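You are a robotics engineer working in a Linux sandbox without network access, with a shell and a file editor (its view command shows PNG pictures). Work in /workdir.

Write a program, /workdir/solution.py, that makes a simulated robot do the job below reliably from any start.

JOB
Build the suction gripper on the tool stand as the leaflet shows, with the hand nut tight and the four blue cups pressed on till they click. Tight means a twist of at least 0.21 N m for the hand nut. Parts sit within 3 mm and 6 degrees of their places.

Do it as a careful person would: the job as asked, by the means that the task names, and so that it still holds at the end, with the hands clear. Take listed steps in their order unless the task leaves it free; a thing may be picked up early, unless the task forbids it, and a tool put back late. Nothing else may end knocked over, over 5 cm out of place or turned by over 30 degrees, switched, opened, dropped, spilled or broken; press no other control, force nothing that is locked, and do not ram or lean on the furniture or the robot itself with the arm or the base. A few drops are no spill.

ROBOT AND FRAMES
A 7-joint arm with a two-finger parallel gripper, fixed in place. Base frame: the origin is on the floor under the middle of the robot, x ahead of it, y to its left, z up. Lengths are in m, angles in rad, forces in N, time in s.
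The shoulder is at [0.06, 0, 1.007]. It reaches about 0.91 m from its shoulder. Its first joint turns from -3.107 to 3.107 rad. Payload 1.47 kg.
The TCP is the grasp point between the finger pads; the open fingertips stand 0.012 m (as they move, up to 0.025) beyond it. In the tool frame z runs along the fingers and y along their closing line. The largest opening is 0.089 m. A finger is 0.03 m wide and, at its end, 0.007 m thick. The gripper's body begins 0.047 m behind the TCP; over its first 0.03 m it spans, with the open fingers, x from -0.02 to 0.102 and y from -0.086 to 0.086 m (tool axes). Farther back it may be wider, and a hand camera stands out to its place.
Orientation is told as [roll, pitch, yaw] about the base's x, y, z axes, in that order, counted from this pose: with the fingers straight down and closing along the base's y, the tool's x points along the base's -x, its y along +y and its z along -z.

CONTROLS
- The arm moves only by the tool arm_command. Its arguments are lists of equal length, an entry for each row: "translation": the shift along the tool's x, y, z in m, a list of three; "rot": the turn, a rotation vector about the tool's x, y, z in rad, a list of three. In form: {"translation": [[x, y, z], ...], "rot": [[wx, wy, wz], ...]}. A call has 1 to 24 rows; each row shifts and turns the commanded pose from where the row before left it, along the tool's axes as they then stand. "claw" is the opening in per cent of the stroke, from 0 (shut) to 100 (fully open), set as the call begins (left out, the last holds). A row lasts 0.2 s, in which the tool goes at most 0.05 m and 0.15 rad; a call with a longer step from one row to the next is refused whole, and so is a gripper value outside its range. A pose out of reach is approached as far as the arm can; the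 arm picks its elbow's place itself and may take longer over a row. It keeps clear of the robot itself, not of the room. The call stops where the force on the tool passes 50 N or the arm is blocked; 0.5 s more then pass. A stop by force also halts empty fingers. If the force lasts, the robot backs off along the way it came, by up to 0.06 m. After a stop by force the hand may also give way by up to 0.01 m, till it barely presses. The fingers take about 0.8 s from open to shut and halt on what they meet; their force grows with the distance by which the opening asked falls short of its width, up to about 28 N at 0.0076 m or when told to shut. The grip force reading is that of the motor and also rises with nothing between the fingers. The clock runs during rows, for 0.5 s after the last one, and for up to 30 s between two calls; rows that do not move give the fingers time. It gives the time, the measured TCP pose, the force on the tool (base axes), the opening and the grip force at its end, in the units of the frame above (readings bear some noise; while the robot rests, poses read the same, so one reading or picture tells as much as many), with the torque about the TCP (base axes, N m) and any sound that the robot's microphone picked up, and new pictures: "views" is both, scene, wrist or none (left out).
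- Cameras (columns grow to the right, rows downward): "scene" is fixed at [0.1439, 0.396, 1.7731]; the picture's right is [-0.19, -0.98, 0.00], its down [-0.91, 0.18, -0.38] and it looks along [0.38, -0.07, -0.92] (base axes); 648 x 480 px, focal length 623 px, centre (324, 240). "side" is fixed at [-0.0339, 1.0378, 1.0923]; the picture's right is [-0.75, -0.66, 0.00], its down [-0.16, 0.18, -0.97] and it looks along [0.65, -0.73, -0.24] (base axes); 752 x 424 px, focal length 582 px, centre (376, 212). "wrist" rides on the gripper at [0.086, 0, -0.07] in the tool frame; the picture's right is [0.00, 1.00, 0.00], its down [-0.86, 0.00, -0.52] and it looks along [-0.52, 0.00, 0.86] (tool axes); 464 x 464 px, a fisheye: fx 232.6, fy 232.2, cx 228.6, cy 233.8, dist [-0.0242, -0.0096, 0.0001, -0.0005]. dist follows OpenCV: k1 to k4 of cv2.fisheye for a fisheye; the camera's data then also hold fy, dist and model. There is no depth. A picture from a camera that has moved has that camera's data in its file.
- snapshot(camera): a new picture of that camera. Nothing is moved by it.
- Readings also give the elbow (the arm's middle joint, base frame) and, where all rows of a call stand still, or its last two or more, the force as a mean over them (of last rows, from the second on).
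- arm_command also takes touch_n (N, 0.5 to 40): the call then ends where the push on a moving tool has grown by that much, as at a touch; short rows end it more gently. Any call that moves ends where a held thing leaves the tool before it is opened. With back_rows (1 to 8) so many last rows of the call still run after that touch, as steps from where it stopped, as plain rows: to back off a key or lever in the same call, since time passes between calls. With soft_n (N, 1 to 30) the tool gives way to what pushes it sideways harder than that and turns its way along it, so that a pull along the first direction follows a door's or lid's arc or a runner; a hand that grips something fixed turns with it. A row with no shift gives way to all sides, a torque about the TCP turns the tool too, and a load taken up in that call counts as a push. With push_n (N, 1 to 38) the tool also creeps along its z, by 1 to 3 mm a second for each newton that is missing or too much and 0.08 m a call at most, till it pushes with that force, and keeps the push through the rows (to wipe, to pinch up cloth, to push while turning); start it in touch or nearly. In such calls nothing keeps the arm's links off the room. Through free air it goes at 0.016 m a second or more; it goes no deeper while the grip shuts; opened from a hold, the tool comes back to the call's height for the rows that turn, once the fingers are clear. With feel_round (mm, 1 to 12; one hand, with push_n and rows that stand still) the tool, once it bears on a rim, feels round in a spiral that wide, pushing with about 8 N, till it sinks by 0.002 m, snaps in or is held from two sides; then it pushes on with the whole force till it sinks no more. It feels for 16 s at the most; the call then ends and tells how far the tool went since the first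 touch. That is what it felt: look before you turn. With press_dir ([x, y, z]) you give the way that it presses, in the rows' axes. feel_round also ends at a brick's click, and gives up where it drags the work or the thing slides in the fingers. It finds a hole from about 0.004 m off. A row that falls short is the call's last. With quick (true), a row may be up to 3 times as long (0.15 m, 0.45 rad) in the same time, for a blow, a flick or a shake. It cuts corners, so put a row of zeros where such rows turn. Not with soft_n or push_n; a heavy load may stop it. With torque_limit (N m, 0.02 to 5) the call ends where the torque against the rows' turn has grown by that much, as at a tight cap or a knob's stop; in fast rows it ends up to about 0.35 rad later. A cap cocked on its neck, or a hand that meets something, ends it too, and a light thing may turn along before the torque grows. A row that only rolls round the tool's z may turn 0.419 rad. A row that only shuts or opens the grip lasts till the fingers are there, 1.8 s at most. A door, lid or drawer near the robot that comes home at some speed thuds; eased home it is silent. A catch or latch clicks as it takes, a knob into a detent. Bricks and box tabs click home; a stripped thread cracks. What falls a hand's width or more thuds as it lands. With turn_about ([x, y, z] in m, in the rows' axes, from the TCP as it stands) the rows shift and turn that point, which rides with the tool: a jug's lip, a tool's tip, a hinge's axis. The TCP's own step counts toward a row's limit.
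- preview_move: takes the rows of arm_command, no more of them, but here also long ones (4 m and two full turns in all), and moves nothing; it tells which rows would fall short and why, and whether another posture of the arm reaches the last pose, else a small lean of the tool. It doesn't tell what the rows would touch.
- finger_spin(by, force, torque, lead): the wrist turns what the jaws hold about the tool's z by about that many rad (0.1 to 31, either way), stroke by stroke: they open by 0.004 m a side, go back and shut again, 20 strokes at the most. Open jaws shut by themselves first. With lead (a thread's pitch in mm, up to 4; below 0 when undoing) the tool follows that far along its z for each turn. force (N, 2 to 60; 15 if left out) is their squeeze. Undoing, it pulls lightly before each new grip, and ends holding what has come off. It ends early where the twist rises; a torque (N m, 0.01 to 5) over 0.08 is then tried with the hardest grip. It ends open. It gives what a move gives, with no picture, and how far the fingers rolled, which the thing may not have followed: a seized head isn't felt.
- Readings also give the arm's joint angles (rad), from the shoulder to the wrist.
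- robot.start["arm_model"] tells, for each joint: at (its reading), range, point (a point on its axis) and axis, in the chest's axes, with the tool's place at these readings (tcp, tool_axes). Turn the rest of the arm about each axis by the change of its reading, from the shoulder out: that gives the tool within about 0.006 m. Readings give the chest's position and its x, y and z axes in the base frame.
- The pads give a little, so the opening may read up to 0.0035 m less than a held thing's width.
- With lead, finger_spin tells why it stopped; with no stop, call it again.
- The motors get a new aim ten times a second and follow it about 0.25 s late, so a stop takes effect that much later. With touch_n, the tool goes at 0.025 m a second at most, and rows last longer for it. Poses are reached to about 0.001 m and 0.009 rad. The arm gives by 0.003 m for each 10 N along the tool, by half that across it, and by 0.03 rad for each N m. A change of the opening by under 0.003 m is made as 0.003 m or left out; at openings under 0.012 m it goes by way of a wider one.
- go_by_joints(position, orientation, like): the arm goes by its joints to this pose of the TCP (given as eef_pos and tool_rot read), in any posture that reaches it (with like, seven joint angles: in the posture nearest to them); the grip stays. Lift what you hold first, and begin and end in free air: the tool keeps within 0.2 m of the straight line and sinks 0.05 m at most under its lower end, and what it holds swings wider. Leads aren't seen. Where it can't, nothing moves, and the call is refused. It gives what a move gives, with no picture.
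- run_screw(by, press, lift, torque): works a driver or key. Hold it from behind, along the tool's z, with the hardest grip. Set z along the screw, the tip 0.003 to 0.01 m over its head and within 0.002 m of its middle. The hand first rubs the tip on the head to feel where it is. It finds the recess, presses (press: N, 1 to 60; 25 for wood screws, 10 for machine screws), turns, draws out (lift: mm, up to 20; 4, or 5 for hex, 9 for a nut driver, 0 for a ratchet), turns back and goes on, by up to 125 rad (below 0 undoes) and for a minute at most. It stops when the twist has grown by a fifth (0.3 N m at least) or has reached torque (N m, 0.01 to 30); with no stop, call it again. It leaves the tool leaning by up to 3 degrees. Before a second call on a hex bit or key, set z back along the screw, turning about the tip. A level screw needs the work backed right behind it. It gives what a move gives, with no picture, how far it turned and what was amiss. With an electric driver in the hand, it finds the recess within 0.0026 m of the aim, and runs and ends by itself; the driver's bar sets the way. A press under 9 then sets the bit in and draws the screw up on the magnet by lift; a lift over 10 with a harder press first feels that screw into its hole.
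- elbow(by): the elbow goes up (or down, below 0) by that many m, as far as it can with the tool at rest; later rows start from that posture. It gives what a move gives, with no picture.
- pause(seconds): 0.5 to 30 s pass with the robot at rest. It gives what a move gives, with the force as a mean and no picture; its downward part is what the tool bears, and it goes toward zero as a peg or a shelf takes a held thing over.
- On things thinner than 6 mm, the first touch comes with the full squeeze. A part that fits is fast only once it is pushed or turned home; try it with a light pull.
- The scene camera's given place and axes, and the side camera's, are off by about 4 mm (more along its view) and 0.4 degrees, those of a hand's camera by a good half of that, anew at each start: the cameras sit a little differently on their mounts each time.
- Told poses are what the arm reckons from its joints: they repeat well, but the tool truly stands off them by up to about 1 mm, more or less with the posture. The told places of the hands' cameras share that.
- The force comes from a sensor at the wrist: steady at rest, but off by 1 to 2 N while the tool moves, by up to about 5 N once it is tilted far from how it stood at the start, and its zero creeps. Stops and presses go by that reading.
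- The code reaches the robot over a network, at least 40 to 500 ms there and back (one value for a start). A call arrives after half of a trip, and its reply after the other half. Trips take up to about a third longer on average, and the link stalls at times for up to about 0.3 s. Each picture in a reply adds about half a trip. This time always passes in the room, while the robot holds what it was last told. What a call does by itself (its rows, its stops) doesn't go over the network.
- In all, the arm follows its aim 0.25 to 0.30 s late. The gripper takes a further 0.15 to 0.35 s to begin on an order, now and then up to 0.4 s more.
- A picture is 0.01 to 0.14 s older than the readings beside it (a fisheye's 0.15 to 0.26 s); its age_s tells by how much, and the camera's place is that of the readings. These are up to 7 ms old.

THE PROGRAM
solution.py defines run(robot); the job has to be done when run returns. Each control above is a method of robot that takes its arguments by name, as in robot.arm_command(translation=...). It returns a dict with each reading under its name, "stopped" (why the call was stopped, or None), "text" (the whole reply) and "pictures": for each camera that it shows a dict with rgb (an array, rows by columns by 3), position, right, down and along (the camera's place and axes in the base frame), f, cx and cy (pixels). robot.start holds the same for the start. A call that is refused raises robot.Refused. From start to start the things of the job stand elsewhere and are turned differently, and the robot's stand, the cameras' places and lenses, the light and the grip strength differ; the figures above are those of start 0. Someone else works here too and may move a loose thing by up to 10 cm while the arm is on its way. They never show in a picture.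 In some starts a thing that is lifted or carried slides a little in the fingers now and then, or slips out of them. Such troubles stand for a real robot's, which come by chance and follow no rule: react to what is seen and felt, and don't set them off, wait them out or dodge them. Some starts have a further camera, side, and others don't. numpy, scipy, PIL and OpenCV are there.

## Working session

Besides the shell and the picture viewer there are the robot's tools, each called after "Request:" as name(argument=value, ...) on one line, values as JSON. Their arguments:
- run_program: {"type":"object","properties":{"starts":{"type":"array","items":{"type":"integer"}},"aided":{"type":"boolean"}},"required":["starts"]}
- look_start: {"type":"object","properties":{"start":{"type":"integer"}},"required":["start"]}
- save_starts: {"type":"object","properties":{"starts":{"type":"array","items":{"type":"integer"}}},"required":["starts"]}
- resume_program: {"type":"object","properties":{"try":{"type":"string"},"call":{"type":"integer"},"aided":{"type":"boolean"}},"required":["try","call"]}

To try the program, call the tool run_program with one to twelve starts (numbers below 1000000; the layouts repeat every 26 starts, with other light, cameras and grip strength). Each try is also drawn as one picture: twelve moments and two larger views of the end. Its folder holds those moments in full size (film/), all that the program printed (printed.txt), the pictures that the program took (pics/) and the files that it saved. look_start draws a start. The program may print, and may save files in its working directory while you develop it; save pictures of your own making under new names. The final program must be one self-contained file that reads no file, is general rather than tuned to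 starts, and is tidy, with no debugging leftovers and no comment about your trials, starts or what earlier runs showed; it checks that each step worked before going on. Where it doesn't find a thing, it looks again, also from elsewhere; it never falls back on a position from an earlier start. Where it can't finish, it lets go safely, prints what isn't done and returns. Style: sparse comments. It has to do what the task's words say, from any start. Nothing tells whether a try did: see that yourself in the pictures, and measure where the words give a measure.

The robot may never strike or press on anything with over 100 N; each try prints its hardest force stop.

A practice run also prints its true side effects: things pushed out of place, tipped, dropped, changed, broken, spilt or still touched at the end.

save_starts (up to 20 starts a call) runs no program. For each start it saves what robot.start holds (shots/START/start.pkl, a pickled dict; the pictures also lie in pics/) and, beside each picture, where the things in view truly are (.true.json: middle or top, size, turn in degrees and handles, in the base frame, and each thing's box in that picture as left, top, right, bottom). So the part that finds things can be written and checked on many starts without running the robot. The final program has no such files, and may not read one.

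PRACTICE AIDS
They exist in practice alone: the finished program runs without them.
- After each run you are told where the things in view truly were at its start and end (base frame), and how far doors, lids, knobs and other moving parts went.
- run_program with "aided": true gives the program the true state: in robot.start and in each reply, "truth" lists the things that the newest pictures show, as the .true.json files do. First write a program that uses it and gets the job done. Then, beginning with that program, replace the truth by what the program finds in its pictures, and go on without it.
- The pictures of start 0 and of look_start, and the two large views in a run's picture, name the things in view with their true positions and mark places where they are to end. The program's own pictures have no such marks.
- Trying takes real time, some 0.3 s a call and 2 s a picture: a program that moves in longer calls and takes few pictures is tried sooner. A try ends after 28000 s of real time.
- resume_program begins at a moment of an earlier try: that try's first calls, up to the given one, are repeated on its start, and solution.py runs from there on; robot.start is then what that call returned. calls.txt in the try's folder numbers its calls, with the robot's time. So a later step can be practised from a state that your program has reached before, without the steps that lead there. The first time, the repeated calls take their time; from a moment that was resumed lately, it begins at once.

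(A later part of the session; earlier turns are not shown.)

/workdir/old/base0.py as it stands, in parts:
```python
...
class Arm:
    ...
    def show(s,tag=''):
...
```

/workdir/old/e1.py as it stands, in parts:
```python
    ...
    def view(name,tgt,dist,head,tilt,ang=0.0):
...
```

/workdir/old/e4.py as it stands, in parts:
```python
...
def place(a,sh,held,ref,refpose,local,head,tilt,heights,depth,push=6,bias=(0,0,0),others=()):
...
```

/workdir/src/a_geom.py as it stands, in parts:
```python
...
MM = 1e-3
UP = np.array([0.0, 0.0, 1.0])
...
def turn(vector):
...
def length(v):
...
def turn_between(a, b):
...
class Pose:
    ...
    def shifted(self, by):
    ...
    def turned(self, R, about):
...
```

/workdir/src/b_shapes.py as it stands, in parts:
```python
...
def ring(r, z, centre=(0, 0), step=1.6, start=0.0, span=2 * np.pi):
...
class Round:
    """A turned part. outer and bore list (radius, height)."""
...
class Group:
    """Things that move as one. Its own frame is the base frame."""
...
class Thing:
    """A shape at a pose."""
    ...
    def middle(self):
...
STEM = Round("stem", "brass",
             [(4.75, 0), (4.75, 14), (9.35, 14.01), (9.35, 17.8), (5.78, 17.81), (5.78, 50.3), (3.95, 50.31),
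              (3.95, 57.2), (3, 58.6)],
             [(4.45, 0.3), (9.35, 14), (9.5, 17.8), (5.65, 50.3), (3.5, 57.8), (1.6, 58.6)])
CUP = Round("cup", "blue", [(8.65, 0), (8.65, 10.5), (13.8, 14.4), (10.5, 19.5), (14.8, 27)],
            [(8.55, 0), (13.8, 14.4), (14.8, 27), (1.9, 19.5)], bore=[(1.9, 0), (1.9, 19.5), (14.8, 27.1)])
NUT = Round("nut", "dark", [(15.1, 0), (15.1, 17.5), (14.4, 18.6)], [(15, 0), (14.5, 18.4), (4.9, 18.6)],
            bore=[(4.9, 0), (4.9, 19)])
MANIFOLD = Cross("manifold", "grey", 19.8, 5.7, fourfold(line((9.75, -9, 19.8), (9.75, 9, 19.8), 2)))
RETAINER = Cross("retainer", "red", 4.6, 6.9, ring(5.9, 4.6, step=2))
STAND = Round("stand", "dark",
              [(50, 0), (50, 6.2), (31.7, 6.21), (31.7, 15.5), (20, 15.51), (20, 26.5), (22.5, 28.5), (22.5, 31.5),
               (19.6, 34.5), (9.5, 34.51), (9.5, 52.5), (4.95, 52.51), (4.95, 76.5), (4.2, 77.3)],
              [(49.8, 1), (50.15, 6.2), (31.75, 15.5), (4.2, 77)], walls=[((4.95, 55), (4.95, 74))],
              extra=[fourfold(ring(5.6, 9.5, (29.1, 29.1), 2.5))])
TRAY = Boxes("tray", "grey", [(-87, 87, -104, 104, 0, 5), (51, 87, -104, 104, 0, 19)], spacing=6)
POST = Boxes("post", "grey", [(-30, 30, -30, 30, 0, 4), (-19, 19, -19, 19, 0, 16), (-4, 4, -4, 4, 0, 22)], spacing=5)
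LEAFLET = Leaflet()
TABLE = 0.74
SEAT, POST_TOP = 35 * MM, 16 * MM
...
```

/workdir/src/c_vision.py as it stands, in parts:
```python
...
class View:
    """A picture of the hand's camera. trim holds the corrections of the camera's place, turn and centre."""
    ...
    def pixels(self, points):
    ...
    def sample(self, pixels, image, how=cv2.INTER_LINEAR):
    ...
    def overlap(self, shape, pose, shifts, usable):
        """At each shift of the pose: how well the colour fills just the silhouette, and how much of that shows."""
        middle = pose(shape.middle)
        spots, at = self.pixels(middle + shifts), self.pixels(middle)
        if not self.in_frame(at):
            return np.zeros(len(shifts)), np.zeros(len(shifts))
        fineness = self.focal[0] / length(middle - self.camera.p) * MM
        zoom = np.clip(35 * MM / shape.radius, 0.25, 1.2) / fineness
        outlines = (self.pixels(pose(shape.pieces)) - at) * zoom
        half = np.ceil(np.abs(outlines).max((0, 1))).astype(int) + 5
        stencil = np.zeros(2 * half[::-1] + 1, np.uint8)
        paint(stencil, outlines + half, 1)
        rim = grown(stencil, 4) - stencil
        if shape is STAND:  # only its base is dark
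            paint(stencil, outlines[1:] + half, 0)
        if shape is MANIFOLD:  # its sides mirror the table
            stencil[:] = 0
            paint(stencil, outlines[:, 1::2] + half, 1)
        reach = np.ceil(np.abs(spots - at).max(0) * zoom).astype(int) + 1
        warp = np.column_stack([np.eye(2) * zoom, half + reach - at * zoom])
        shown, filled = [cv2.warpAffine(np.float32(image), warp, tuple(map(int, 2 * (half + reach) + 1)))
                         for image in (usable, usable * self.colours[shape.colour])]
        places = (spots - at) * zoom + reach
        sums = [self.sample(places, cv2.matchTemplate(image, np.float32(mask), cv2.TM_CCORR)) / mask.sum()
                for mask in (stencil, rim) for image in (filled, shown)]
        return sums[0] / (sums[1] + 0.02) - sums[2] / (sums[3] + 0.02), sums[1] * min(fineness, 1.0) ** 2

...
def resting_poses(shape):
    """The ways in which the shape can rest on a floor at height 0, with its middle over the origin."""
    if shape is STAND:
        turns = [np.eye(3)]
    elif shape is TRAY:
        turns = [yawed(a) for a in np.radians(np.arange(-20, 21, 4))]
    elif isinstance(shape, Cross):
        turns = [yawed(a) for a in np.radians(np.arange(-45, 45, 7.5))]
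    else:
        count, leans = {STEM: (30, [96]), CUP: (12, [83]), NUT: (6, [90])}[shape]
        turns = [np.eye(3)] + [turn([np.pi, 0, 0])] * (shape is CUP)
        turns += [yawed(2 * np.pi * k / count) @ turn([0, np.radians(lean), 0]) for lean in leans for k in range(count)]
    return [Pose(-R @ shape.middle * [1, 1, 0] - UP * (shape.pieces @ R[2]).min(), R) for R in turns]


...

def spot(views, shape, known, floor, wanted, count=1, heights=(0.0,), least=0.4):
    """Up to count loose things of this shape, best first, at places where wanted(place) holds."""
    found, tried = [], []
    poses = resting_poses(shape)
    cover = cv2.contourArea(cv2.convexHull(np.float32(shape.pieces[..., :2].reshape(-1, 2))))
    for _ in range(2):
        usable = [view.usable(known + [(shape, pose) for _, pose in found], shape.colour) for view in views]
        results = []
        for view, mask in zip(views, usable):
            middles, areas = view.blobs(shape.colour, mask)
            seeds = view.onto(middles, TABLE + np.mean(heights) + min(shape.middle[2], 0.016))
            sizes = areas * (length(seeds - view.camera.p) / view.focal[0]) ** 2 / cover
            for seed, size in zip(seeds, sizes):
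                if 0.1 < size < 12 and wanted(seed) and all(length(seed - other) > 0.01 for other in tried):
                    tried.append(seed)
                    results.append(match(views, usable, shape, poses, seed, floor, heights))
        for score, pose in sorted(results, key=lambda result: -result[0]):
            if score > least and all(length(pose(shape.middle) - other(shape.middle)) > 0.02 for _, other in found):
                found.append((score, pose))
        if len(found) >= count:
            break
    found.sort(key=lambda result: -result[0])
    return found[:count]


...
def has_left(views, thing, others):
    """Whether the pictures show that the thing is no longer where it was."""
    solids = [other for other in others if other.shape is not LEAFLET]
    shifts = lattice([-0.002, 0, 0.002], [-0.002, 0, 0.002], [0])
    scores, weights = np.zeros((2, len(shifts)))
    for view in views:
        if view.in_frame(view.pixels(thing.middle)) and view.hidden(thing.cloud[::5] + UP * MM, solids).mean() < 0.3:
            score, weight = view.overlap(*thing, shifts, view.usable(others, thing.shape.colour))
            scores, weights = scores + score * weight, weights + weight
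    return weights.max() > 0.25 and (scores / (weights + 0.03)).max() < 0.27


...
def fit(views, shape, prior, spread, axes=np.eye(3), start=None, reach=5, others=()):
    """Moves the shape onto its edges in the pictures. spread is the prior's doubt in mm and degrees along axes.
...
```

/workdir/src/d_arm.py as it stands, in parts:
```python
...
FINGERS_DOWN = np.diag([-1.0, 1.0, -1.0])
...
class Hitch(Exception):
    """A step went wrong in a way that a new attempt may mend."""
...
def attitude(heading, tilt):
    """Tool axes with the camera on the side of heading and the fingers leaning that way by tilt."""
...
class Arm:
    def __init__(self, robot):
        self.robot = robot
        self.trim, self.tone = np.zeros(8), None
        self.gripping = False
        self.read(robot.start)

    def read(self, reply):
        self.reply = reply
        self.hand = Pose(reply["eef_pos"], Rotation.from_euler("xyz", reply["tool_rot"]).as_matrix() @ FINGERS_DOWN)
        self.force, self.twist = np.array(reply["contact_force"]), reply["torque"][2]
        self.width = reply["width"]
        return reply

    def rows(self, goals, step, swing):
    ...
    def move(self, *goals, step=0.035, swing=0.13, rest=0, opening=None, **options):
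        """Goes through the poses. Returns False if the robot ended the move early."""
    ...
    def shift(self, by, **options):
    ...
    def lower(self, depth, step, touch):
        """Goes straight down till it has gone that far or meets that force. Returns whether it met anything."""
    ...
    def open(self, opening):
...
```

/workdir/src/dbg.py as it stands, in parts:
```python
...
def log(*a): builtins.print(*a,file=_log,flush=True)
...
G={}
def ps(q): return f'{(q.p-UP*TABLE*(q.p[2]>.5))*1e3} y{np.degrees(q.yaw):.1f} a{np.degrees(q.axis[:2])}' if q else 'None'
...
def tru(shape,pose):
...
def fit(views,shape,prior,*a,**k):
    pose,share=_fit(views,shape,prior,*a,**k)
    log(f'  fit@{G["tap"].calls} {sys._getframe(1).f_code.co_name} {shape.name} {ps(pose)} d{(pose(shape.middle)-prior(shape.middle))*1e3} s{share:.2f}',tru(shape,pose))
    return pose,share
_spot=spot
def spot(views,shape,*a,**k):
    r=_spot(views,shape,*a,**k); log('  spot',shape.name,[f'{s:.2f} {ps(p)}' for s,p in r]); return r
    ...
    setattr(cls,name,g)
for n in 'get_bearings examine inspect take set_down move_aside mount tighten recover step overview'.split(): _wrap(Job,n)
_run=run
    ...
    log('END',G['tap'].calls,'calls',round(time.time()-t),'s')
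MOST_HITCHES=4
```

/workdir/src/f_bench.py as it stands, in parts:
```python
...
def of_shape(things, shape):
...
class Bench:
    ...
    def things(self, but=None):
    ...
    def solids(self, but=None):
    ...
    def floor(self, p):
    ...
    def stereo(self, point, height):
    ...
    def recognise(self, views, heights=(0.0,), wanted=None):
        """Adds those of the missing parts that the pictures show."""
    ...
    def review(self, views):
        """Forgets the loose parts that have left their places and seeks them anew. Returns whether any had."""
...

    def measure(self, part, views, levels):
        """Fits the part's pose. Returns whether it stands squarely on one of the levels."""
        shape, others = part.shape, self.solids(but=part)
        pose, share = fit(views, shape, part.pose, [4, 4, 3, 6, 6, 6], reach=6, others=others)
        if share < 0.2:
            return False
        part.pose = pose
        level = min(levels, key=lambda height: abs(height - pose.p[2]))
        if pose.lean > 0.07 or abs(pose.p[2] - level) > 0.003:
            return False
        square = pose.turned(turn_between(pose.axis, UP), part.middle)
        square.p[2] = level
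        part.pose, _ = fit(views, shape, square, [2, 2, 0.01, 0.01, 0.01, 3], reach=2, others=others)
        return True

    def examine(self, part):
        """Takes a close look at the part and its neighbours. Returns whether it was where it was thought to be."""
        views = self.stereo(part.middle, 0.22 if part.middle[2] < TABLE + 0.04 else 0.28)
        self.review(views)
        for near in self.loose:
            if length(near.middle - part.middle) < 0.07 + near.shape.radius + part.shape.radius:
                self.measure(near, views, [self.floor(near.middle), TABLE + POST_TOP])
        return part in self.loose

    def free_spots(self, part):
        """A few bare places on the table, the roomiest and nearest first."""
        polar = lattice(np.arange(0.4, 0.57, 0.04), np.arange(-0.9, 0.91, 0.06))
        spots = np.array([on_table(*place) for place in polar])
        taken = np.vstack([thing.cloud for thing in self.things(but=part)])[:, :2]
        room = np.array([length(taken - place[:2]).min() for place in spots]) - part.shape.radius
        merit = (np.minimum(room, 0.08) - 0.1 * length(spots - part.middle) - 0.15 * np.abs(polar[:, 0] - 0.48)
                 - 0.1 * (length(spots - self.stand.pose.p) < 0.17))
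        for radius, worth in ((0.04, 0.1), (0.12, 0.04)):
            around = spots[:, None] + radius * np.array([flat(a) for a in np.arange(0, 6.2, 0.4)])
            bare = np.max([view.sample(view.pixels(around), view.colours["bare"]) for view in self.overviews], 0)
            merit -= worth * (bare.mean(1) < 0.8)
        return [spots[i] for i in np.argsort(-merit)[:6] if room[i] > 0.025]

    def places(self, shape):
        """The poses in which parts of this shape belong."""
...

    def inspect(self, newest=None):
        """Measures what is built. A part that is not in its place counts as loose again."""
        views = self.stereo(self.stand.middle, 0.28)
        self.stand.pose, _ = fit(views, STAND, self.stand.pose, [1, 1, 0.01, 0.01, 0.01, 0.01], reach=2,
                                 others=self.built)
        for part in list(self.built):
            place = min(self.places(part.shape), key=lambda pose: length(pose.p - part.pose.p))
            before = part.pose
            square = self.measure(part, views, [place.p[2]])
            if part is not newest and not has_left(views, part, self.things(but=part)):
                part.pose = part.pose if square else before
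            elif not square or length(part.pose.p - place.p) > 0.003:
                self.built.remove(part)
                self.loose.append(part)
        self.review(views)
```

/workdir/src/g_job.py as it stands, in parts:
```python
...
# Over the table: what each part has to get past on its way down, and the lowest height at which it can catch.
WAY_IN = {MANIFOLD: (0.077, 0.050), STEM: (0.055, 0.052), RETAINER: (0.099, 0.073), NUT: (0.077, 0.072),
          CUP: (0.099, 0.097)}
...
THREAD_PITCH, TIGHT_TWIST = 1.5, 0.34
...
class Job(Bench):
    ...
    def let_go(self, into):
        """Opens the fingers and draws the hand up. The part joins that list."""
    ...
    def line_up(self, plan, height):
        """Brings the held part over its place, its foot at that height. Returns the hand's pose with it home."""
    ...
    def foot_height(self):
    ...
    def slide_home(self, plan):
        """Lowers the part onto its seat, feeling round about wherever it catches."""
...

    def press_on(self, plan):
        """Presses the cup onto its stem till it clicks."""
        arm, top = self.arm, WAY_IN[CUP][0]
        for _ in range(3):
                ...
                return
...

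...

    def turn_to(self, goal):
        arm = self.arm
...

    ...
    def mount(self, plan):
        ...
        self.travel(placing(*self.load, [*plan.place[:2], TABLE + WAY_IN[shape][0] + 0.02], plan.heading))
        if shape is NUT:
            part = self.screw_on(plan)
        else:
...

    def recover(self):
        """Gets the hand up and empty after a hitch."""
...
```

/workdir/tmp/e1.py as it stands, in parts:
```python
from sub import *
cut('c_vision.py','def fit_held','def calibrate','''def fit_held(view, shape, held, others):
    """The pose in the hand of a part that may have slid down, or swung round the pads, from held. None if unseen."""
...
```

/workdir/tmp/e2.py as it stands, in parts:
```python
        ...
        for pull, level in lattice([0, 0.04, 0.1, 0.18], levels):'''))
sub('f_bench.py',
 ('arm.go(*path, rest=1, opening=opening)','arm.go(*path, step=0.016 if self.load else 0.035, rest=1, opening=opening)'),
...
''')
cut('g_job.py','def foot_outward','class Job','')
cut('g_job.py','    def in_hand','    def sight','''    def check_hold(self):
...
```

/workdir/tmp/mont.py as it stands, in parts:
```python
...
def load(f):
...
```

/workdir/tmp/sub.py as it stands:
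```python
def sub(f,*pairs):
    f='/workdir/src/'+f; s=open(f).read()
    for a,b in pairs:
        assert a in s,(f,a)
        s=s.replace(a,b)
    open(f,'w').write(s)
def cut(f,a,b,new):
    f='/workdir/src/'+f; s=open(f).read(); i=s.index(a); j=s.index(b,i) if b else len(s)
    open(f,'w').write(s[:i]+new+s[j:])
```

```bash
cd /workdir && cat > tmp/e3.py <<'EOF'
from sub import *
cut('b_shapes.py','NUT = Round','MANIFOLD =','''NUT = Round("nut", "dark", [(9.2, 0), (9.2, 5.5), (15.1, 5.51), (15.1, 19)],
            [(9.2, 0), (4.9, 0), (15.1, 5.5), (14.5, 19), (4.9, 19)], bore=[(4.9, 0), (4.9, 19)])
''')
sub('c_vision.py',
 ('''        outlines = (self.pixels(pose(shape.pieces)) - at) * zoom
''','''        outlines = (self.pixels(pose(shape.pieces[1:] if shape is NUT else shape.pieces)) - at) * zoom
'''),
 ('NUT: (6, [90])','NUT: (12, [90])'),
 ('''def spot(views''','''def hub_first(views, pose):
    """The nut's pose, turned over if its brass hub shows at the other end of the knob."""
    def brass(guess):
        return max(view.sample(view.pixels(guess(ring(7, 1)[:, :3])), view.colours["brass"]).mean() for view in views)

    over = pose.turned(turn(pose.R[:, 1] * np.pi), pose(UP * 0.0122))
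    if brass(over) < max(brass(pose), 0.35):
        return pose
    return over.shifted(UP * (pose(NUT.pieces)[..., 2].min() - over(NUT.pieces)[..., 2].min()))


def spot(views'''),
 ('found.append((score, pose))','found.append((score, hub_first(views, pose) if shape is NUT else pose))'))
cut('f_bench.py','    def measure','    def free_spots','''    def measure(self, part, views, levels):
        """Fits the part's pose. Returns whether it stands squarely on one of the levels; None if it doesn't show."""
        shape, others = part.shape, self.solids(but=part)
        pose, share = fit(views, shape, part.pose, [4, 4, 3, 6, 6, 6], reach=6, others=others)
        if share < 0.25:
            return None
        part.pose = pose
        level = min(levels, key=lambda height: abs(height - pose.p[2]))
        amiss = max(pose.lean / 0.07, abs(pose.p[2] - level) / 0.0025)
        if amiss > 2.2:
            return False
        square = pose.turned(turn_between(pose.axis, UP), part.middle)
        square.p[2] = level
        square, met = fit(views, shape, square, [2, 2, 0.01, 0.01, 0.01, 3], reach=2, others=others)
        if amiss > 1 and met < share - 0.1:
            return False
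        part.pose = square
        return True

    def examine(self, part):
        """Takes a close look at the part and its neighbours. Returns whether it was where it was thought to be."""
        views = self.stereo(part.middle, 0.22 if part.middle[2] < TABLE + 0.04 else 0.28)
        self.review(views)
        for near in list(self.loose):
            if length(near.middle - part.middle) < 0.07 + near.shape.radius + part.shape.radius:
                if self.measure(near, views, [self.floor(near.middle), TABLE + POST_TOP]) is None and near is part:
                    self.loose.remove(part)
                    self.recognise(views)
        return part in self.loose

''')
sub('f_bench.py',('''                self.built.remove(part)
                self.loose.append(part)
''','''                self.built.remove(part)
                self.loose += [part] * (square is not None)
'''))
sub('d_arm.py',
 ('''        self.gripping = False
        self.read(robot.start)''','''        self.gripping = self.clicked = False
        self.read(robot.start)'''),
 ('''        self.reply = reply
''',''),
 ('''        self.width = reply["width"]
''','''        self.width = reply["width"]
        self.clicked |= any(sound in str(reply.get("heard")) for sound in ("snap", "click"))
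'''))
cut('g_job.py','    def press_on','    def turn_to','''    def feel_on(self, plan, push):
        """Sets the part on the tip of its pin and feels round till it sinks on. A cup has to click."""
        arm, shape = self.arm, self.load.shape
        top, catch = WAY_IN[shape]
        for _ in range(3):
            self.line_up(plan, top + 0.012)
            arm.clicked = False
            arm.lower(0.02, 0.0015, 3)
            arm.move(rest=3, push_n=push, feel_round=4, press_dir=(-UP @ arm.hand.R).tolist())
            if arm.clicked if shape is CUP else self.foot_height() < TABLE + catch:
                return
            arm.shift(UP * (TABLE + top + 0.012 - self.foot_height()), step=0.004)
        raise Hitch(f"the {shape.name} does not go on")

    def screw_down(self, plan):
        """Spins the nut down the stud. Returns it, as a built part."""
        arm, foot = self.arm, (self.arm.hand * self.load.pose).p
        start = Pose([*foot[:2], arm.hand.p[2]], attitude(plan.heading, 0))
        nut, rolled = Thing(NUT, Pose(plan.place)), 0.0
        self.load, arm.gripping = None, False
        for _ in range(8):
            reply = arm.read(arm.robot.finger_spin(by=9.0, force=15, torque=0.3, lead=THREAD_PITCH))
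            if arm.width < 0.005:
                raise Hitch("the nut came off the stud")
            rolled += abs(reply.get("fingers rolled", 0))
            self.turn_to(start.shifted(-UP * min(rolled * THREAD_PITCH * MM / (2 * np.pi), foot[2] - plan.place[2])))
            if reply["stopped"]:
                break
        self.built.append(nut)
        arm.shift(UP * 0.045, step=0.015)
        return nut

''')
cut('g_job.py','        if shape is NUT:\n            part = self.screw_on','    def recover','''        if shape in (NUT, CUP):
            self.feel_on(plan, 8 if shape is NUT else 20)
        else:
            self.slide_home(plan)
        self.inspect(self.screw_down(plan) if shape is NUT else self.let_go(self.built))

''')
sub('g_job.py',('NUT: (0.077, 0.072)','NUT: (0.077, 0.075)'))
sub('dbg.py',('''    log(f'  fit@{G["tap"].calls} {sys._getframe(1)''','''    if sys._getframe(1).f_code.co_name not in('fit_held','<listcomp>'): log(f'  fit@{G["tap"].calls} {sys._getframe(1)'''),
 ('_spot=spot\n','''_held=fit_held
def fit_held(view,shape,held,others):
    r=_held(view,shape,held,others)
    log(f'  held@{G["tap"].calls} {shape.name}',r and f'{ps(view.hand*r)} d{(r.p-held.p)*1e3} {tru(shape,view.hand*r)}'); return r
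_spot=spot
'''),
 ('mount tighten','mount screw_down tighten'),
 ('MOST_HITCHES=4','''MOST_HITCHES=6
def restore(path):
    st=pickle.load(open(path,'rb')); init=Job.__init__
    SH={s.name:s for s in(STEM,CUP,NUT,MANIFOLD,RETAINER,STAND,TRAY,POST,LEAFLET)}
    def f(self,robot):
        init(self,robot); self.arm.trim,self.arm.tone,self.tight=st['trim'],st['tone'],st['tight']
        for n in('fixtures','built','loose'): setattr(self,n,[Thing(SH[a],Pose(p,R)) for a,p,R in st[n]])
        self.stand=of_shape(self.fixtures,STAND)[0]
        for g in st['views']:
            r=g['last']; self.overviews.append(View(g['pic'],Pose(r['eef_pos'],Rotation.from_euler('xyz',r['tool_rot']).as_matrix()@FINGERS_DOWN),r['width'],self.arm.trim,self.arm.tone))
    Job.__init__=f
'''))
EOF
cd tmp && python3 e3.py && cd .. && cat > mkr.sh <<'EOF'
#!/bin/sh
# mkr.sh RUN CALL : solution that resumes with the state saved at that call
cd /workdir; python3 - "$1" "$2" <<'PY'
import pickle,sys,glob
d=glob.glob(f'/workdir/runs/{sys.argv[1]}*')[0]; st=pickle.load(open(f'{d}/s{int(sys.argv[2]):03d}.pkl','rb'))
st['views']=[pickle.load(open(f'{d}/v{n:03d}.pkl','rb')) for n in (3,5,7,9,11,13,15)]
pickle.dump(st,open('/workdir/tmp/state.pkl','wb'))
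open('/workdir/tmp/r.py','w').write("\nrestore('/workdir/tmp/state.pkl')\n")
PY
./mk.sh tmp/r.py
EOF
chmod +x mkr.sh; ls runs/016_start0/s*.pkl | xargs -n1 basename | tr '\n' ' '; ./mkr.sh 016 264
```

```text
s021.pkl s044.pkl s079.pkl s106.pkl s136.pkl s164.pkl s181.pkl s207.pkl s237.pkl s264.pkl s286.pkl s296.pkl s325.pkl s349.pkl s373.pkl s407.pkl s413.pkl s437.pkl s470.pkl s491.pkl s515.pkl s544.pkl s554.pkl 
```

Request:
resume_program(try="016_start0", call=264, aided=true)

```text
start 0: the program ran to its end; ended at 630 s after 112 calls; force stops 0; side effects: none; picture: runs/018_start0/film.png
truly, at the start (base frame, m): cross manifold middle [0.507, 0.601, 0.75], turned 15.0 degrees; cross retainer middle [0.69, 0.52, 0.758], turned -90.0 degrees; brass stem middle [0.67, 0.344, 0.769], turned 136.0 degrees; brass stem middle [0.743, 0.258, 0.769], turned -3.0 degrees; brass stem middle [0.454, 0.302, 0.769], turned -47.0 degrees; brass stem middle [0.7, 0.27, 0.769], turned 123.0 degrees; suction cup middle [0.52, 0.288, 0.754], turned 115.0 degrees; suction cup middle [0.399, 0.265, 0.754], turned -6.0 degrees; suction cup middle [0.555, 0.188, 0.759], turned -150.0 degrees; suction cup middle [0.471, -0.041, 0.754], turned -88.0 degrees; hand nut middle [0.569, 0.453, 0.749], turned -63.0 degrees
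truly, at the end (base frame, m): cross manifold middle [0.59, 0.35, 0.785], turned 0.0 degrees; cross retainer middle [0.591, 0.351, 0.801], turned -91.0 degrees; brass stem middle [0.59, 0.301, 0.809], turned -171.0 degrees; brass stem middle [0.541, 0.351, 0.809], turned 12.0 degrees; brass stem middle [0.641, 0.35, 0.809], turned -52.0 degrees; brass stem middle [0.591, 0.401, 0.809], turned 137.0 degrees; suction cup middle [0.52, 0.288, 0.754], turned 115.0 degrees; suction cup middle [0.399, 0.265, 0.754], turned -6.0 degrees; suction cup middle [0.555, 0.188, 0.759], turned -150.0 degrees; suction cup middle [0.471, -0.041, 0.754], turned -88.0 degrees; hand nut middle [0.569, 0.453, 0.749], turned -63.0 degrees
Hitch: a part has been moved
Hitch: a part has been moved
Hitch: a part has been moved
Hitch: a part has been moved
Hitch: a part has been moved
Hitch: a part has been moved
Hitch: a part has been moved
Not done: 1 x nut, 4 x cup, tightening the nut
```

```bash
cd /workdir && cat > lg.sh <<'EOF'
#!/bin/sh
# lg.sh RUN_GLOB [from] [to]
grep -v '^  \.\|step\|  plan' /workdir/runs/$1*/log.txt | cut -c1-${W:-150} | sed -n "${2:-1},${3:-400}p"
EOF
chmod +x lg.sh; ./lg.sh 018 1 40
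```

```text
[0] examine nut [568.3 454.    0. ] y0.0 a[0. 0.] t=430.8
  fit@4 measure nut [568.8 451.7   1.3] y0.2 a[-0.8  2.7] d[ 0.4 -1.9  1.3] s0.80 | err [-0.3 -0.9  1.8] tilt 0
  fit@4 measure nut [568.9 452.3   0. ] y0.2 a[0. 0.] d[0.2 0.2 0. ] s0.71 | err [-0.1 -0.7  0.5] tilt 0
[4] take  t=437.1
  fit@6 sight nut [568.1 453.8   0. ] y0.2 a[ 0. -0.] d[-0.8  1.5 -0. ] s0.87 | err [-0.9  0.8  0.5] tilt 0
  +8 arm n9 touch_n=6 p[567.9 453.   29.2] F[-0.6, 0.4, -0.2] T0.0 w43.1  
  LEFT nut [568.1 453.8   0. ] y0.2 a[ 0. -0.] | err [-0.9  0.8  0.5] tilt 0
HITCH a part has been moved
[10] recover t=447.6
[12] inspect t=450.9
  fit@16 inspect stand [590.1 351.1  -0.1] y-0.1 a[-0. -0.] d[-0.4  0.8  0. ] s0.69 
  fit@16 measure manifold [591.4 349.5  38.2] y-2.0 a[-2.2  5. ] d[ 1.1 -0.5  3.3] s0.68 | err [1.1 0.4 3.1] tilt 0 yaw 0.0
  fit@16 measure manifold [591.4 350.4  34.9] y-1.0 a[0. 0.] d[ 0.3 -0.   0. ] s0.62 | err [ 1.4  0.4 -0.2] tilt 0 yaw 0.0
  fit@16 measure stem [592.1 401.1  40.6] y-142.4 a[-2.  -0.9] d[0.2 0.6 0.5] s0.70 | err [ 0.1 -0.3  0.9] tilt 0
  fit@16 measure stem [590.6 400.5  40.1] y-142.4 a[-0. -0.] d[-0.6 -0.1  0. ] s0.64 | err [-0.4 -0.5  0.4] tilt 0
  fit@16 measure stem [636.6 338.7  41.8] y-150.7 a[ 4.4 13.1] d[-1.5 -4.1  0.9] s0.43 | err [-2.1 -4.6  1.3] tilt 0
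  fit@16 measure stem [544.2 349.   40.6] y-146.3 a[-3.6  3.7] d[ 1.4 -1.8  0.4] s0.64 | err [ 1.3 -0.1  0.8] tilt 0
  fit@16 measure stem [542.7 350.6  40.1] y-146.3 a[-0. -0.] d[ 0.3 -0.2  0. ] s0.49 | err [ 1.7 -0.4  0.4] tilt 0
  fit@16 measure stem [590.3 300.9  40.3] y-154.1 a[-1.8 -0.5] d[-0.2  0.1  0.2] s0.73 | err [-0.6 -0.3  0.6] tilt 0
  fit@16 measure stem [589.5 300.   40.1] y-154.1 a[-0. -0.] d[ 0.1 -0.6 -0. ] s0.70 | err [-0.5 -1.   0.4] tilt 0
  fit@16 measure retainer [590.4 351.6  58.9] y-1.6 a[-0.9  1.1] d[-0.9  1.1  0.2] s0.71 | err [-0.6  0.6  0.2] tilt 0 yaw -91.0
  fit@16 measure retainer [590.6 351.5  58.7] y-1.4 a[-0. -0.] d[ 0.2 -0.1  0. ] s0.68 | err [-0.4  0.5  0. ] tilt 0 yaw -91.0
  spot nut ['0.74 [567.9 453.2   0. ] y0.0 a[0. 0.]']
[16] examine nut [567.9 453.2   0. ] y0.0 a[0. 0.] t=458.3
  fit@20 measure nut [568.8 452.1   1. ] y0.1 a[-0.4  2.1] d[ 0.8 -0.7  0.9] s0.80 | err [-0.3 -0.5  1.4] tilt 0
  fit@20 measure nut [568.8 452.6   0. ] y0.1 a[0. 0.] d[0.1 0.2 0. ] s0.71 | err [-0.2 -0.4  0.5] tilt 0
[20] take  t=466.1
  fit@22 sight nut [567.9 453.6   0. ] y0.1 a[ 0. -0.] d[-0.9  1.  -0. ] s0.88 | err [-1.1  0.6  0.5] tilt 0
  +24 arm n9 touch_n=6 p[567.7 454.2  29.5] F[-0.2, 0.3, 0.0] T0.0 w43.1  
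  LEFT nut [567.9 453.6   0. ] y0.1 a[ 0. -0.] | err [-1.1  0.6  0.5] tilt 0
HITCH a part has been moved
[26] recover t=476.6
[28] inspect t=480.0
  fit@32 inspect stand [590.3 350.3  -0.1] y-0.1 a[-0.  0.] d[ 0.3 -0.8  0. ] s0.69 
  fit@32 measure manifold [592.7 349.2  39.1] y-2.0 a[-1.8  5.7] d[ 1.  -0.2  4.1] s0.66 | err [2.4 0.2 3.9] tilt 0 yaw 0.0
  fit@32 measure manifold [592.3 350.6  34.9] y-0.7 a[ 0. -0.] d[-0.1  0.4  0. ] s0.53 | err [ 2.3  0.6 -0.2] tilt 0 yaw 0.0
  fit@32 measure stem [591.1 403.3  41.4] y-142.4 a[-0.1 -3.1] d[0.4 1.2 1.2] s0.71 | err [0.  0.7 1.6] tilt 0
  fit@32 measure stem [591.1 400.6  40.1] y-142.4 a[0. 0.] d[ 0.1 -1.1  0. ] s0.61 | err [ 0.1 -0.4  0.4] tilt 0
  fit@32 measure stem [639.6 349.3  40.7] y-150.2 a[1.2 0.7] d[-0.3  0.2  0.6] s0.73 | err [-0.8 -0.3  1. ] tilt 0
  fit@32 measure stem [640.5 349.9  40.1] y-150.2 a[0. 0.] d[0.3 0.2 0. ] s0.70 | err [-0.5 -0.1  0.4] tilt 0
```

```bash
cd /workdir && cat > tmp/e4.py <<'EOF'
from sub import *
sub('c_vision.py',
 ('''    return weights.max() > 0.25 and (scores / (weights + 0.03)).max() < 0.27
''','''    return (weights.max() > 0.25 and (scores / (weights + 0.03)).max() < 0.27
            and fit(views, *thing, [1, 1, 0.01, 0.01, 0.01, 1], reach=3, others=solids)[1] < 0.4)
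'''))
cut('f_bench.py','    def inspect',None,'''    def follow(self, views, things, spread):
        """Moves the things, as one, to where the pictures show them."""
        others = [other for other in self.solids() if other not in things]
        move, share = fit(views, Group(things), Pose(), spread, reach=3, others=others)
        for thing in things if share > 0.3 else []:
            thing.pose = move * thing.pose

    def inspect(self, newest=None):
        """Measures what is built. A part that is not in its place counts as loose again."""
        views = self.stereo(self.stand.middle, 0.28)
        older = [part for part in self.built if part is not newest]
        self.follow(views, [self.stand] + older, [1, 1, 0.01, 0.01, 0.01, 0.01])
        if older:
            self.follow(views, older, [0.2, 0.2, 0.01, 0.01, 0.01, 2])
        self.built = [part for part in self.built if part is newest or not has_left(views, part, self.things(but=part))]
        if newest:
            place = min(self.places(newest.shape), key=lambda pose: length(pose.p - newest.pose.p))
            square = self.measure(newest, views, [place.p[2]])
            if not square or length(newest.pose.p - place.p) > 0.003:
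                self.built.remove(newest)
                self.loose += [newest] * (square is not None)
        self.review(views)

''')
EOF
cd tmp && python3 e4.py && cd .. && ./mkr.sh 016 264
```

```text
(no output)
```

Request:
resume_program(try="016_start0", call=264, aided=true)

```text
start 0: the program ran to its end; ended at 902 s after 184 calls; force stops 0; side effects: none; picture: runs/019_start0/film.png
truly, at the start (base frame, m): cross manifold middle [0.507, 0.601, 0.75], turned 15.0 degrees; cross retainer middle [0.69, 0.52, 0.758], turned -90.0 degrees; brass stem middle [0.67, 0.344, 0.769], turned 136.0 degrees; brass stem middle [0.743, 0.258, 0.769], turned -3.0 degrees; brass stem middle [0.454, 0.302, 0.769], turned -47.0 degrees; brass stem middle [0.7, 0.27, 0.769], turned 123.0 degrees; suction cup middle [0.52, 0.288, 0.754], turned 115.0 degrees; suction cup middle [0.399, 0.265, 0.754], turned -6.0 degrees; suction cup middle [0.555, 0.188, 0.759], turned -150.0 degrees; suction cup middle [0.471, -0.041, 0.754], turned -88.0 degrees; hand nut middle [0.569, 0.453, 0.749], turned -63.0 degrees
truly, at the end (base frame, m): cross manifold middle [0.59, 0.35, 0.785], turned -1.0 degrees; cross retainer middle [0.591, 0.351, 0.801], turned -91.0 degrees; brass stem middle [0.59, 0.301, 0.809], turned -172.0 degrees; brass stem middle [0.541, 0.352, 0.809], turned 12.0 degrees; brass stem middle [0.64, 0.35, 0.809], turned -52.0 degrees; brass stem middle [0.591, 0.401, 0.809], turned 137.0 degrees; suction cup middle [0.591, 0.401, 0.845], turned 94.0 degrees; suction cup middle [0.59, 0.301, 0.845], turned -14.0 degrees; suction cup middle [0.541, 0.352, 0.845], turned -134.0 degrees; suction cup middle [0.64, 0.35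, 0.845], turned -51.0 degrees; hand nut middle [0.59, 0.35, 0.813], turned -175.0 degrees
The gripper is built.
```

```bash
cd /workdir && W=175 ./lg.sh 019 1 130 | grep -v 'follow\|spot'; grep -A32 '\] tighten' runs/019_start0/log.txt | grep '^  \.' | cut -c1-100
```

```text
[0] examine nut [568.3 454.    0. ] y0.0 a[0. 0.] t=430.8
  fit@4 measure nut [569.  451.7   0.8] y0.1 a[-0.7  2.2] d[ 0.6 -2.   0.8] s0.77 | err [-0.2 -1.   1.3] tilt 0
  fit@4 measure nut [568.9 452.2   0. ] y0.1 a[-0.  0.] d[0.1 0.2 0. ] s0.70 | err [-0.1 -0.8  0.5] tilt 0
[4] take  t=437.2
  fit@6 sight nut [567.8 453.7   0. ] y0.1 a[ 0. -0.] d[-1.1  1.4 -0. ] s0.89 | err [-1.2  0.7  0.5] tilt 0
  +8 arm n9 touch_n=6 p[567.8 453.8  29.7] F[-0.4, 0.6, -0.4] T-0.01 w43.1  
  fit@10 has_left nut [568.1 453.2   0. ] y0.1 a[ 0. -0.] d[ 0.3 -0.5 -0. ] s0.57 | err [-0.9  0.2  0.5] tilt 0
  fit@10 sight nut [568.2 453.1   0. ] y0.1 a[ 0. -0.] d[ 0.3 -0.5 -0. ] s0.55 | err [-0.8  0.1  0.5] tilt 0
  held@12 nut [568.4 453.2   0.1] y-69.7 a[-0.2 -0.3] d[ 0.  -0.2  0. ] | err [-0.6  0.2 -0.4] tilt 0
[14] mount  t=452.3
  held@18 nut [590.3 349.7  89.6] y-134.9 a[-0.3 -0.3] d[ 0.   0.3 -0.3] | err [0.2 0.7 0.1] tilt 0
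  fit@18 line_up group [-0.2  1.   0. ] y0.0 a[0. 0.] d[-0.2  1.   0. ] s0.60 
  +21 arm n14 touch_n=3 p[590.8 351.3 104.2] F[-0.6, 0.2, -0.3] T-0.01 w31.6  STOP stopped in row 11: the force on the tool changed by as much as was asked; the commanded pose
  +23 arm n3 push_n=8 feel_round=4 p[590.  350.6 100.2] F[-0.3, 0.6, 0.2] T-0.01 w31.6 {'the tool went since the first touch': [-0.0004, -0.0004, 0.0]} STOP stopped in row 3: 
[24] screw_down  t=474.6
  +25 fin n0 by=9 force=15 torque=0.3 lead=1.5 p[589.8 348.9  96.9] F[0.0, 0.4, 0.0] T-0.02 w47.7 {'fingers rolled': 9.006} 
  +29 fin n0 by=9 force=15 torque=0.3 lead=1.5 p[590.7 350.2  96.1] F[-0.2, 0.6, -0.2] T-0.01 w48.0 {'fingers rolled': 9.006} 
  +33 fin n0 by=9 force=15 torque=0.3 lead=1.5 p[590.1 350.4  93.8] F[-0.1, 0.3, -0.1] T-0.01 w48.0 {'fingers rolled': 9.006} 
  +40 fin n0 by=9 force=15 torque=0.3 lead=1.5 p[590.2 349.8  91.5] F[-0.3, 0.0, 0.1] T-0.02 w47.7 {'fingers rolled': 9.006} 
  +45 fin n0 by=9 force=15 torque=0.3 lead=1.5 p[590.5 349.9  90.6] F[-0.1, 0.2, 0.0] T-0.02 w47.1 {'fingers rolled': 2.286} STOP the twist at the wrist rose to the torque ask
[47] inspect nut [590.4 350.3  63.3] y0.0 a[0. 0.] t=662.3
  fit@51 measure nut [589.5 348.8  64.8] y-0.2 a[0.1 0.9] d[-0.9 -1.3  1.5] s0.71 | err [-0.5 -1.   1.3] tilt 0
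  fit@51 measure nut [589.7 349.   63.3] y-0.2 a[0. 0.] d[0.2 0.1 0. ] s0.65 | err [-0.3 -1.  -0.2] tilt 0
[51] tighten t=666.9
  fit@53 tighten nut [589.6 350.6  63.3] y-0.2 a[-0. -0.] d[-0.1  1.6 -0. ] s0.72 | err [-0.4  0.6 -0.2] tilt 0
  +58 arm n9 touch_n=5 p[589.1 350.4  92.3] F[0.0, 0.0, -0.2] T-0.01 w47.1  
[65] examine cup [520.1 285.8   0. ] y0.1 a[-0.  0.] t=687.8
  fit@69 measure cup [520.6 287.8   0.9] y0.1 a[-1.3 -0.9] d[0.2 1.7 0.9] s0.90 | err [ 0.3 -0.5  0.4] tilt 0
  fit@69 measure cup [520.3 287.6   0. ] y0.1 a[-0. -0.] d[0.  0.1 0. ] s0.89 | err [ 0.3 -0.4 -0.5] tilt 0
[69] take  t=694.6
  fit@71 sight cup [520.1 288.1   0. ] y0.1 a[-0. -0.] d[-0.2  0.4 -0. ] s0.88 | err [ 0.1  0.1 -0.5] tilt 0
  +72 arm n9 touch_n=6 p[517.1 281.7  34.3] F[-0.1, 0.0, 0.1] T-0.02 w41.8  
  fit@74 sight cup [519.4 287.6   0. ] y0.1 a[-0.  0.] d[-0.7 -0.4  0. ] s0.73 | err [-0.6 -0.4 -0.5] tilt 0
  held@76 cup [518.9 287.4  -0.9] y-125.2 a[-0.1 -0.2] d[-0.7  0.   1.4] | err [-1.1 -0.7 -1.4] tilt 0
[78] mount  t=707.1
  held@82 cup [591.3 399.  119.1] y-142.9 a[-0.   0.1] d[ 4.   0.1 -8.3] | err [-0.7 -1.   1.6] tilt 0
  fit@82 line_up group [0.2 0.4 0. ] y0.0 a[0. 0.] d[ 0.2  0.4 -0. ] s0.64 
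  +86 arm n14 touch_n=3 p[586.4 396.8 123.1] F[-0.5, 0.1, -0.5] T-0.03 w28.8  STOP stopped in row 10: the force on the tool changed by as much as was asked; the commanded pose
  +88 arm n3 push_n=20 feel_round=4 p[586.8 397.1 116.6] F[-1.0, -0.7, 0.5] T-0.02 w28.8 {'the tool went since the first touch': [0.0003, 0.0004, -0.0018], 'heard': 'snap'} ST
[91] inspect cup [592.3 401.1  93.8] y-143.2 a[-2.1 -1.4] t=734.6
  fit@95 measure cup [591.3 400.9  92. ] y-143.2 a[-0.7 -1. ] d[-0.7 -0.1 -1.8] s0.93 | err [ 0.1 -0.3  0.5] tilt 0
  fit@95 measure cup [591.4 401.3  90.7] y-143.2 a[-0. -0.] d[0.3 0.6 0. ] s0.80 | err [ 0.4  0.3 -0.8] tilt 0
[95] examine cup [554.5 187.9   5. ] y0.0 a[0. 0.] t=739.1
  fit@99 measure cup [555.3 188.    5.4] y-0.0 a[-0.9 -0.8] d[ 0.6 -0.   0.4] s0.95 | err [ 0.1 -0.2 -0.1] tilt 0
  fit@99 measure cup [555.1 187.6   5. ] y0.0 a[-0. -0.] d[-0.  -0.2  0. ] s0.92 | err [ 0.1 -0.4 -0.5] tilt 0
[99] take  t=745.4
  fit@101 sight cup [555.6 188.8   5. ] y0.0 a[0. 0.] d[ 0.5  1.2 -0. ] s0.88 | err [ 0.6  0.8 -0.5] tilt 0
  +103 arm n8 touch_n=6 p[555.6 187.9  36.4] F[0.1, 0.2, -0.1] T-0.01 w42.5  
  fit@105 sight cup [554.9 188.1   5. ] y0.0 a[ 0. -0.] d[-0.6 -0.7  0. ] s0.68 | err [-0.1  0.1 -0.5] tilt 0
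  held@107 cup [554.9 187.9   5. ] y-159.5 a[-0.1  0.2] d[0.  0.4 0.6] | err [-0.1 -1.  -0.5] tilt 2
[109] mount  t=758.8
  held@112 cup [540.5 352.9 110.9] y-143.8 a[-0.1 -0.1] d[-0.  -0.5 -0.2] | err [ 0.5 -0.1 -0.6] tilt 2
  fit@112 line_up group [0.2 0.6 0. ] y0.0 a[ 0. -0.] d[ 0.2  0.6 -0. ] s0.61 
  +114 arm n14 touch_n=3 p[541.6 354.5 128.9] F[-0.4, 0.4, 0.4] T-0.01 w28.8  STOP stopped in row 10: the force on the tool changed by as much as was asked; the commanded pose
  +116 arm n3 push_n=20 feel_round=4 p[542.1 352.2 120.7] F[-0.4, 0.5, 0.9] T-0.03 w28.8 {'the tool went since the first touch': [0.0, -0.0023, -0.008], 'heard': 'snap'} STOP 
[119] inspect cup [541.9 351.3  91.2] y-143.5 a[-1.1  0.5] t=779.8
  fit@123 measure cup [541.1 352.   91.8] y-143.5 a[ 0.3 -1.2] d[-0.5  0.3  0.6] s0.86 | err [ 0.1 -0.3  0.3] tilt 0
  fit@123 measure cup [541.  351.7  90.7] y-143.5 a[ 0. -0.] d[-0.1 -0.   0. ] s0.84 | err [ 0.  -0.3 -0.8] tilt 0
[123] examine cup [398.1 263.7   0. ] y0.0 a[0. 0.] t=785.0
  fit@127 measure cup [398.6 264.9   0.6] y0.0 a[ 0. -0.] d[0.6 1.2 0.6] s0.95 | err [-0.4 -0.1  0.1] tilt 0
  fit@127 measure cup [398.6 264.8   0. ] y0.0 a[ 0. -0.] d[-0. -0.  0.] s0.95 | err [-0.4 -0.2 -0.5] tilt 0
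[127] take  t=791.9
  fit@129 sight cup [398.  265.6   0. ] y0.0 a[0. 0.] d[-0.6  0.7 -0. ] s0.94 | err [-1.   0.6 -0.5] tilt 0
  +131 arm n8 touch_n=6 p[398.4 264.8  31.8] F[-0.3, 0.2, -0.2] T0.0 w42.5  
  fit@134 sight cup [397.9 264.9   0. ] y0.0 a[0. 0.] d[-0.  -0.7  0. ] s0.63 | err [-1.1 -0.1 -0.5] tilt 0
  held@136 cup [397.8 265.2   0.4] y-142.0 a[0.  0.2] d[ 0.  -0.1  0.1] | err [-0.2  0.3 -0.1] tilt 1
[138] mount  t=805.9
  held@141 cup [589.5 301.1 111.8] y-150.2 a[ 0.2 -0.1] d[ 0.  -0.  -0.4] | err [-0.4  0.1 -0.7] tilt 1
  fit@141 line_up group [-0.2  1.6 -0. ] y0.0 a[ 0. -0.] d[-0.2  1.6  0. ] s0.64 
  +143 arm n14 touch_n=3 p[589.2 302.6 128.5] F[-0.4, 0.1, 0.1] T0.0 w29.5  STOP stopped in row 10: the force on the tool changed by as much as was asked; the commanded pose n
  +145 arm n3 push_n=20 feel_round=4 p[590.2 301.5 120.2] F[-0.7, 0.7, 1.2] T-0.02 w29.5 {'the tool went since the first touch': [0.0009, -0.001, -0.008], 'heard': 'snap'} STO
[148] inspect cup [590.4 301.2  90.6] y-150.2 a[-1.   0.2] t=825.1
  fit@152 measure cup [589.5 300.8  92.2] y-150.0 a[-0.3  0.4] d[-0.8 -0.4  1.6] s0.78 | err [-0.6 -0.1  0.7] tilt 0
  fit@152 measure cup [590.1 300.1  90.7] y-150.0 a[-0.  0.] d[ 0.6 -0.8  0. ] s0.74 | err [ 0.1 -0.9 -0.8] tilt 0
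[152] examine cup [470.  -39.6   0. ] y0.0 a[0. 0.] t=830.2
  fit@156 measure cup [470.7 -40.5   0.4] y-0.0 a[0.7 0.2] d[ 0.9 -0.9  0.4] s0.95 | err [-0.2  0.5 -0.1] tilt 0
  fit@156 measure cup [470.9 -40.5   0. ] y-0.0 a[ 0. -0.] d[0. 0. 0.] s0.96 | err [-0.1  0.5 -0.5] tilt 0
[156] take  t=837.8
  fit@158 sight cup [470.4 -40.1   0. ] y-0.0 a[0. 0.] d[-0.5  0.4  0. ] s0.81 | err [-0.6  0.9 -0.5] tilt 0
  +159 arm n8 touch_n=6 p[470.7 -39.8  31.7] F[-0.1, 0.6, -0.1] T0.0 w41.5  
  fit@163 sight cup [470.1 -40.4   0. ] y-0.0 a[0. 0.] d[-0.3 -0.2  0. ] s0.55 | err [-0.9  0.6 -0.5] tilt 0
  held@165 cup [470.3 -40.2   0.8] y174.6 a[0.1 0.1] d[ 0.   0.2 -0.3] | err [-0.7 -0.2  0.3] tilt 0
[167] mount  t=852.1
  held@172 cup [640.  349.6 111.7] y-149.3 a[-0.3 -0.4] d[ 0.  -0.  -0.3] | err [-0.1 -0.5  0.2] tilt 1
  fit@172 line_up group [-1.5  0.4 -0. ] y0.0 a[-0. -0.] d[-1.5  0.4  0. ] s0.60 
  +174 arm n14 touch_n=3 p[639.  349.9 128.1] F[0.5, 0.0, -0.3] T-0.02 w29.1  STOP stopped in row 12: the force on the tool changed by as much as was asked; the commanded pose
  +176 arm n3 push_n=20 feel_round=4 p[639.4 350.1 120. ] F[1.5, 0.7, 0.3] T-0.03 w28.8 {'the tool went since the first touch': [-0.0003, 0.0003, -0.002], 'heard': 'snap'} STO
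[179] inspect cup [638.9 349.9  90.2] y-149.7 a[0.3 0.2] t=892.5
  fit@183 measure cup [640.4 349.7  92.6] y-149.4 a[0.2 1.2] d[1.5 0.  2.4] s0.75 | err [ 0.5 -0.   1.1] tilt 0
  fit@183 measure cup [641.8 349.5  90.7] y-149.4 a[-0.  0.] d[ 1.3 -0.5  0. ] s0.64 | err [ 1.8 -0.5 -0.8] tilt 0
END 184 calls 539 s
  .52 arm n12 claw=53 p[590.  349.9 132.7] F[-0.1, -0.1, -0.2] T-0.01 w47.1  
  .54 arm n2  p[590.5 350.6 131.4] F[0.1, 0.0, -0.1] T-0.01 w47.1  
  .55 arm n2  p[589.1 350.7 132.7] F[-0.2, 0.0, -0.3] T-0.01 w47.1  
  .56 arm n2  p[590.3 350.8 131.4] F[-0.5, 0.0, -0.2] T0.0 w47.1  
  .57 arm n2  p[588.8 350.2 132.6] F[-0.2, 0.2, -0.2] T-0.03 w47.1  
  .59 arm n1 claw=0 p[589.7 350.   93.1] F[4.7, -0.1, 0.0] T0.0 w31.9  
  .60 arm n2  p[589.9 350.5  93. ] F[4.5, 0.3, 0.1] T0.22 w31.6  
  .61 arm n2  p[589.7 350.   92.9] F[3.3, 0.2, -0.1] T0.13 w31.3  
  .62 arm n2  p[589.6 349.9  92.9] F[3.6, -0.2, -0.4] T0.36 w30.7  
  .63 arm n2  p[589.6 349.9  92.9] F[1.6, -0.7, -0.1] T0.51 w30.7  
  .64 arm n1 claw=53 p[589.3 350.2  92.8] F[0.2, 0.0, -0.4] T-0.01 w47.1  
  .65 arm n4  p[589.5 349.4 137.6] F[-0.1, 0.2, -0.3] T-0.01 w47.1  
  .66 arm n15 claw=33.8 p[401.4 312.1 116.9] F[-0.3, 0.1, 0.2] T-0.03 w30.1  
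  .68 arm n8 claw=33.8 p[491.2 168.8 116.3] F[0.0, 0.6, -0.2] T-0.05 w30.1  
  .70 arm n8 claw=47.4 p[516.9 282.3  99.8] F[-0.3, 0.0, -0.2] T-0.02 w41.8  
  .73 arm n2  p[516.2 282.8  32.3] F[-0.1, 0.2, 0.1] T-0.02 w41.8  
  .75 arm n1 claw=0 p[515.5 282.6  32.9] F[-0.2, 0.4, 1.1] T-0.03 w20.5  
  .77 arm n4  p[515.  282.6  47. ] F[0.3, 0.1, -0.1] T0.0 w20.5  
  .78 arm n2  p[515.7 282.2  67.1] F[0.0, 0.5, -0.4] T-0.03 w20.5  
```

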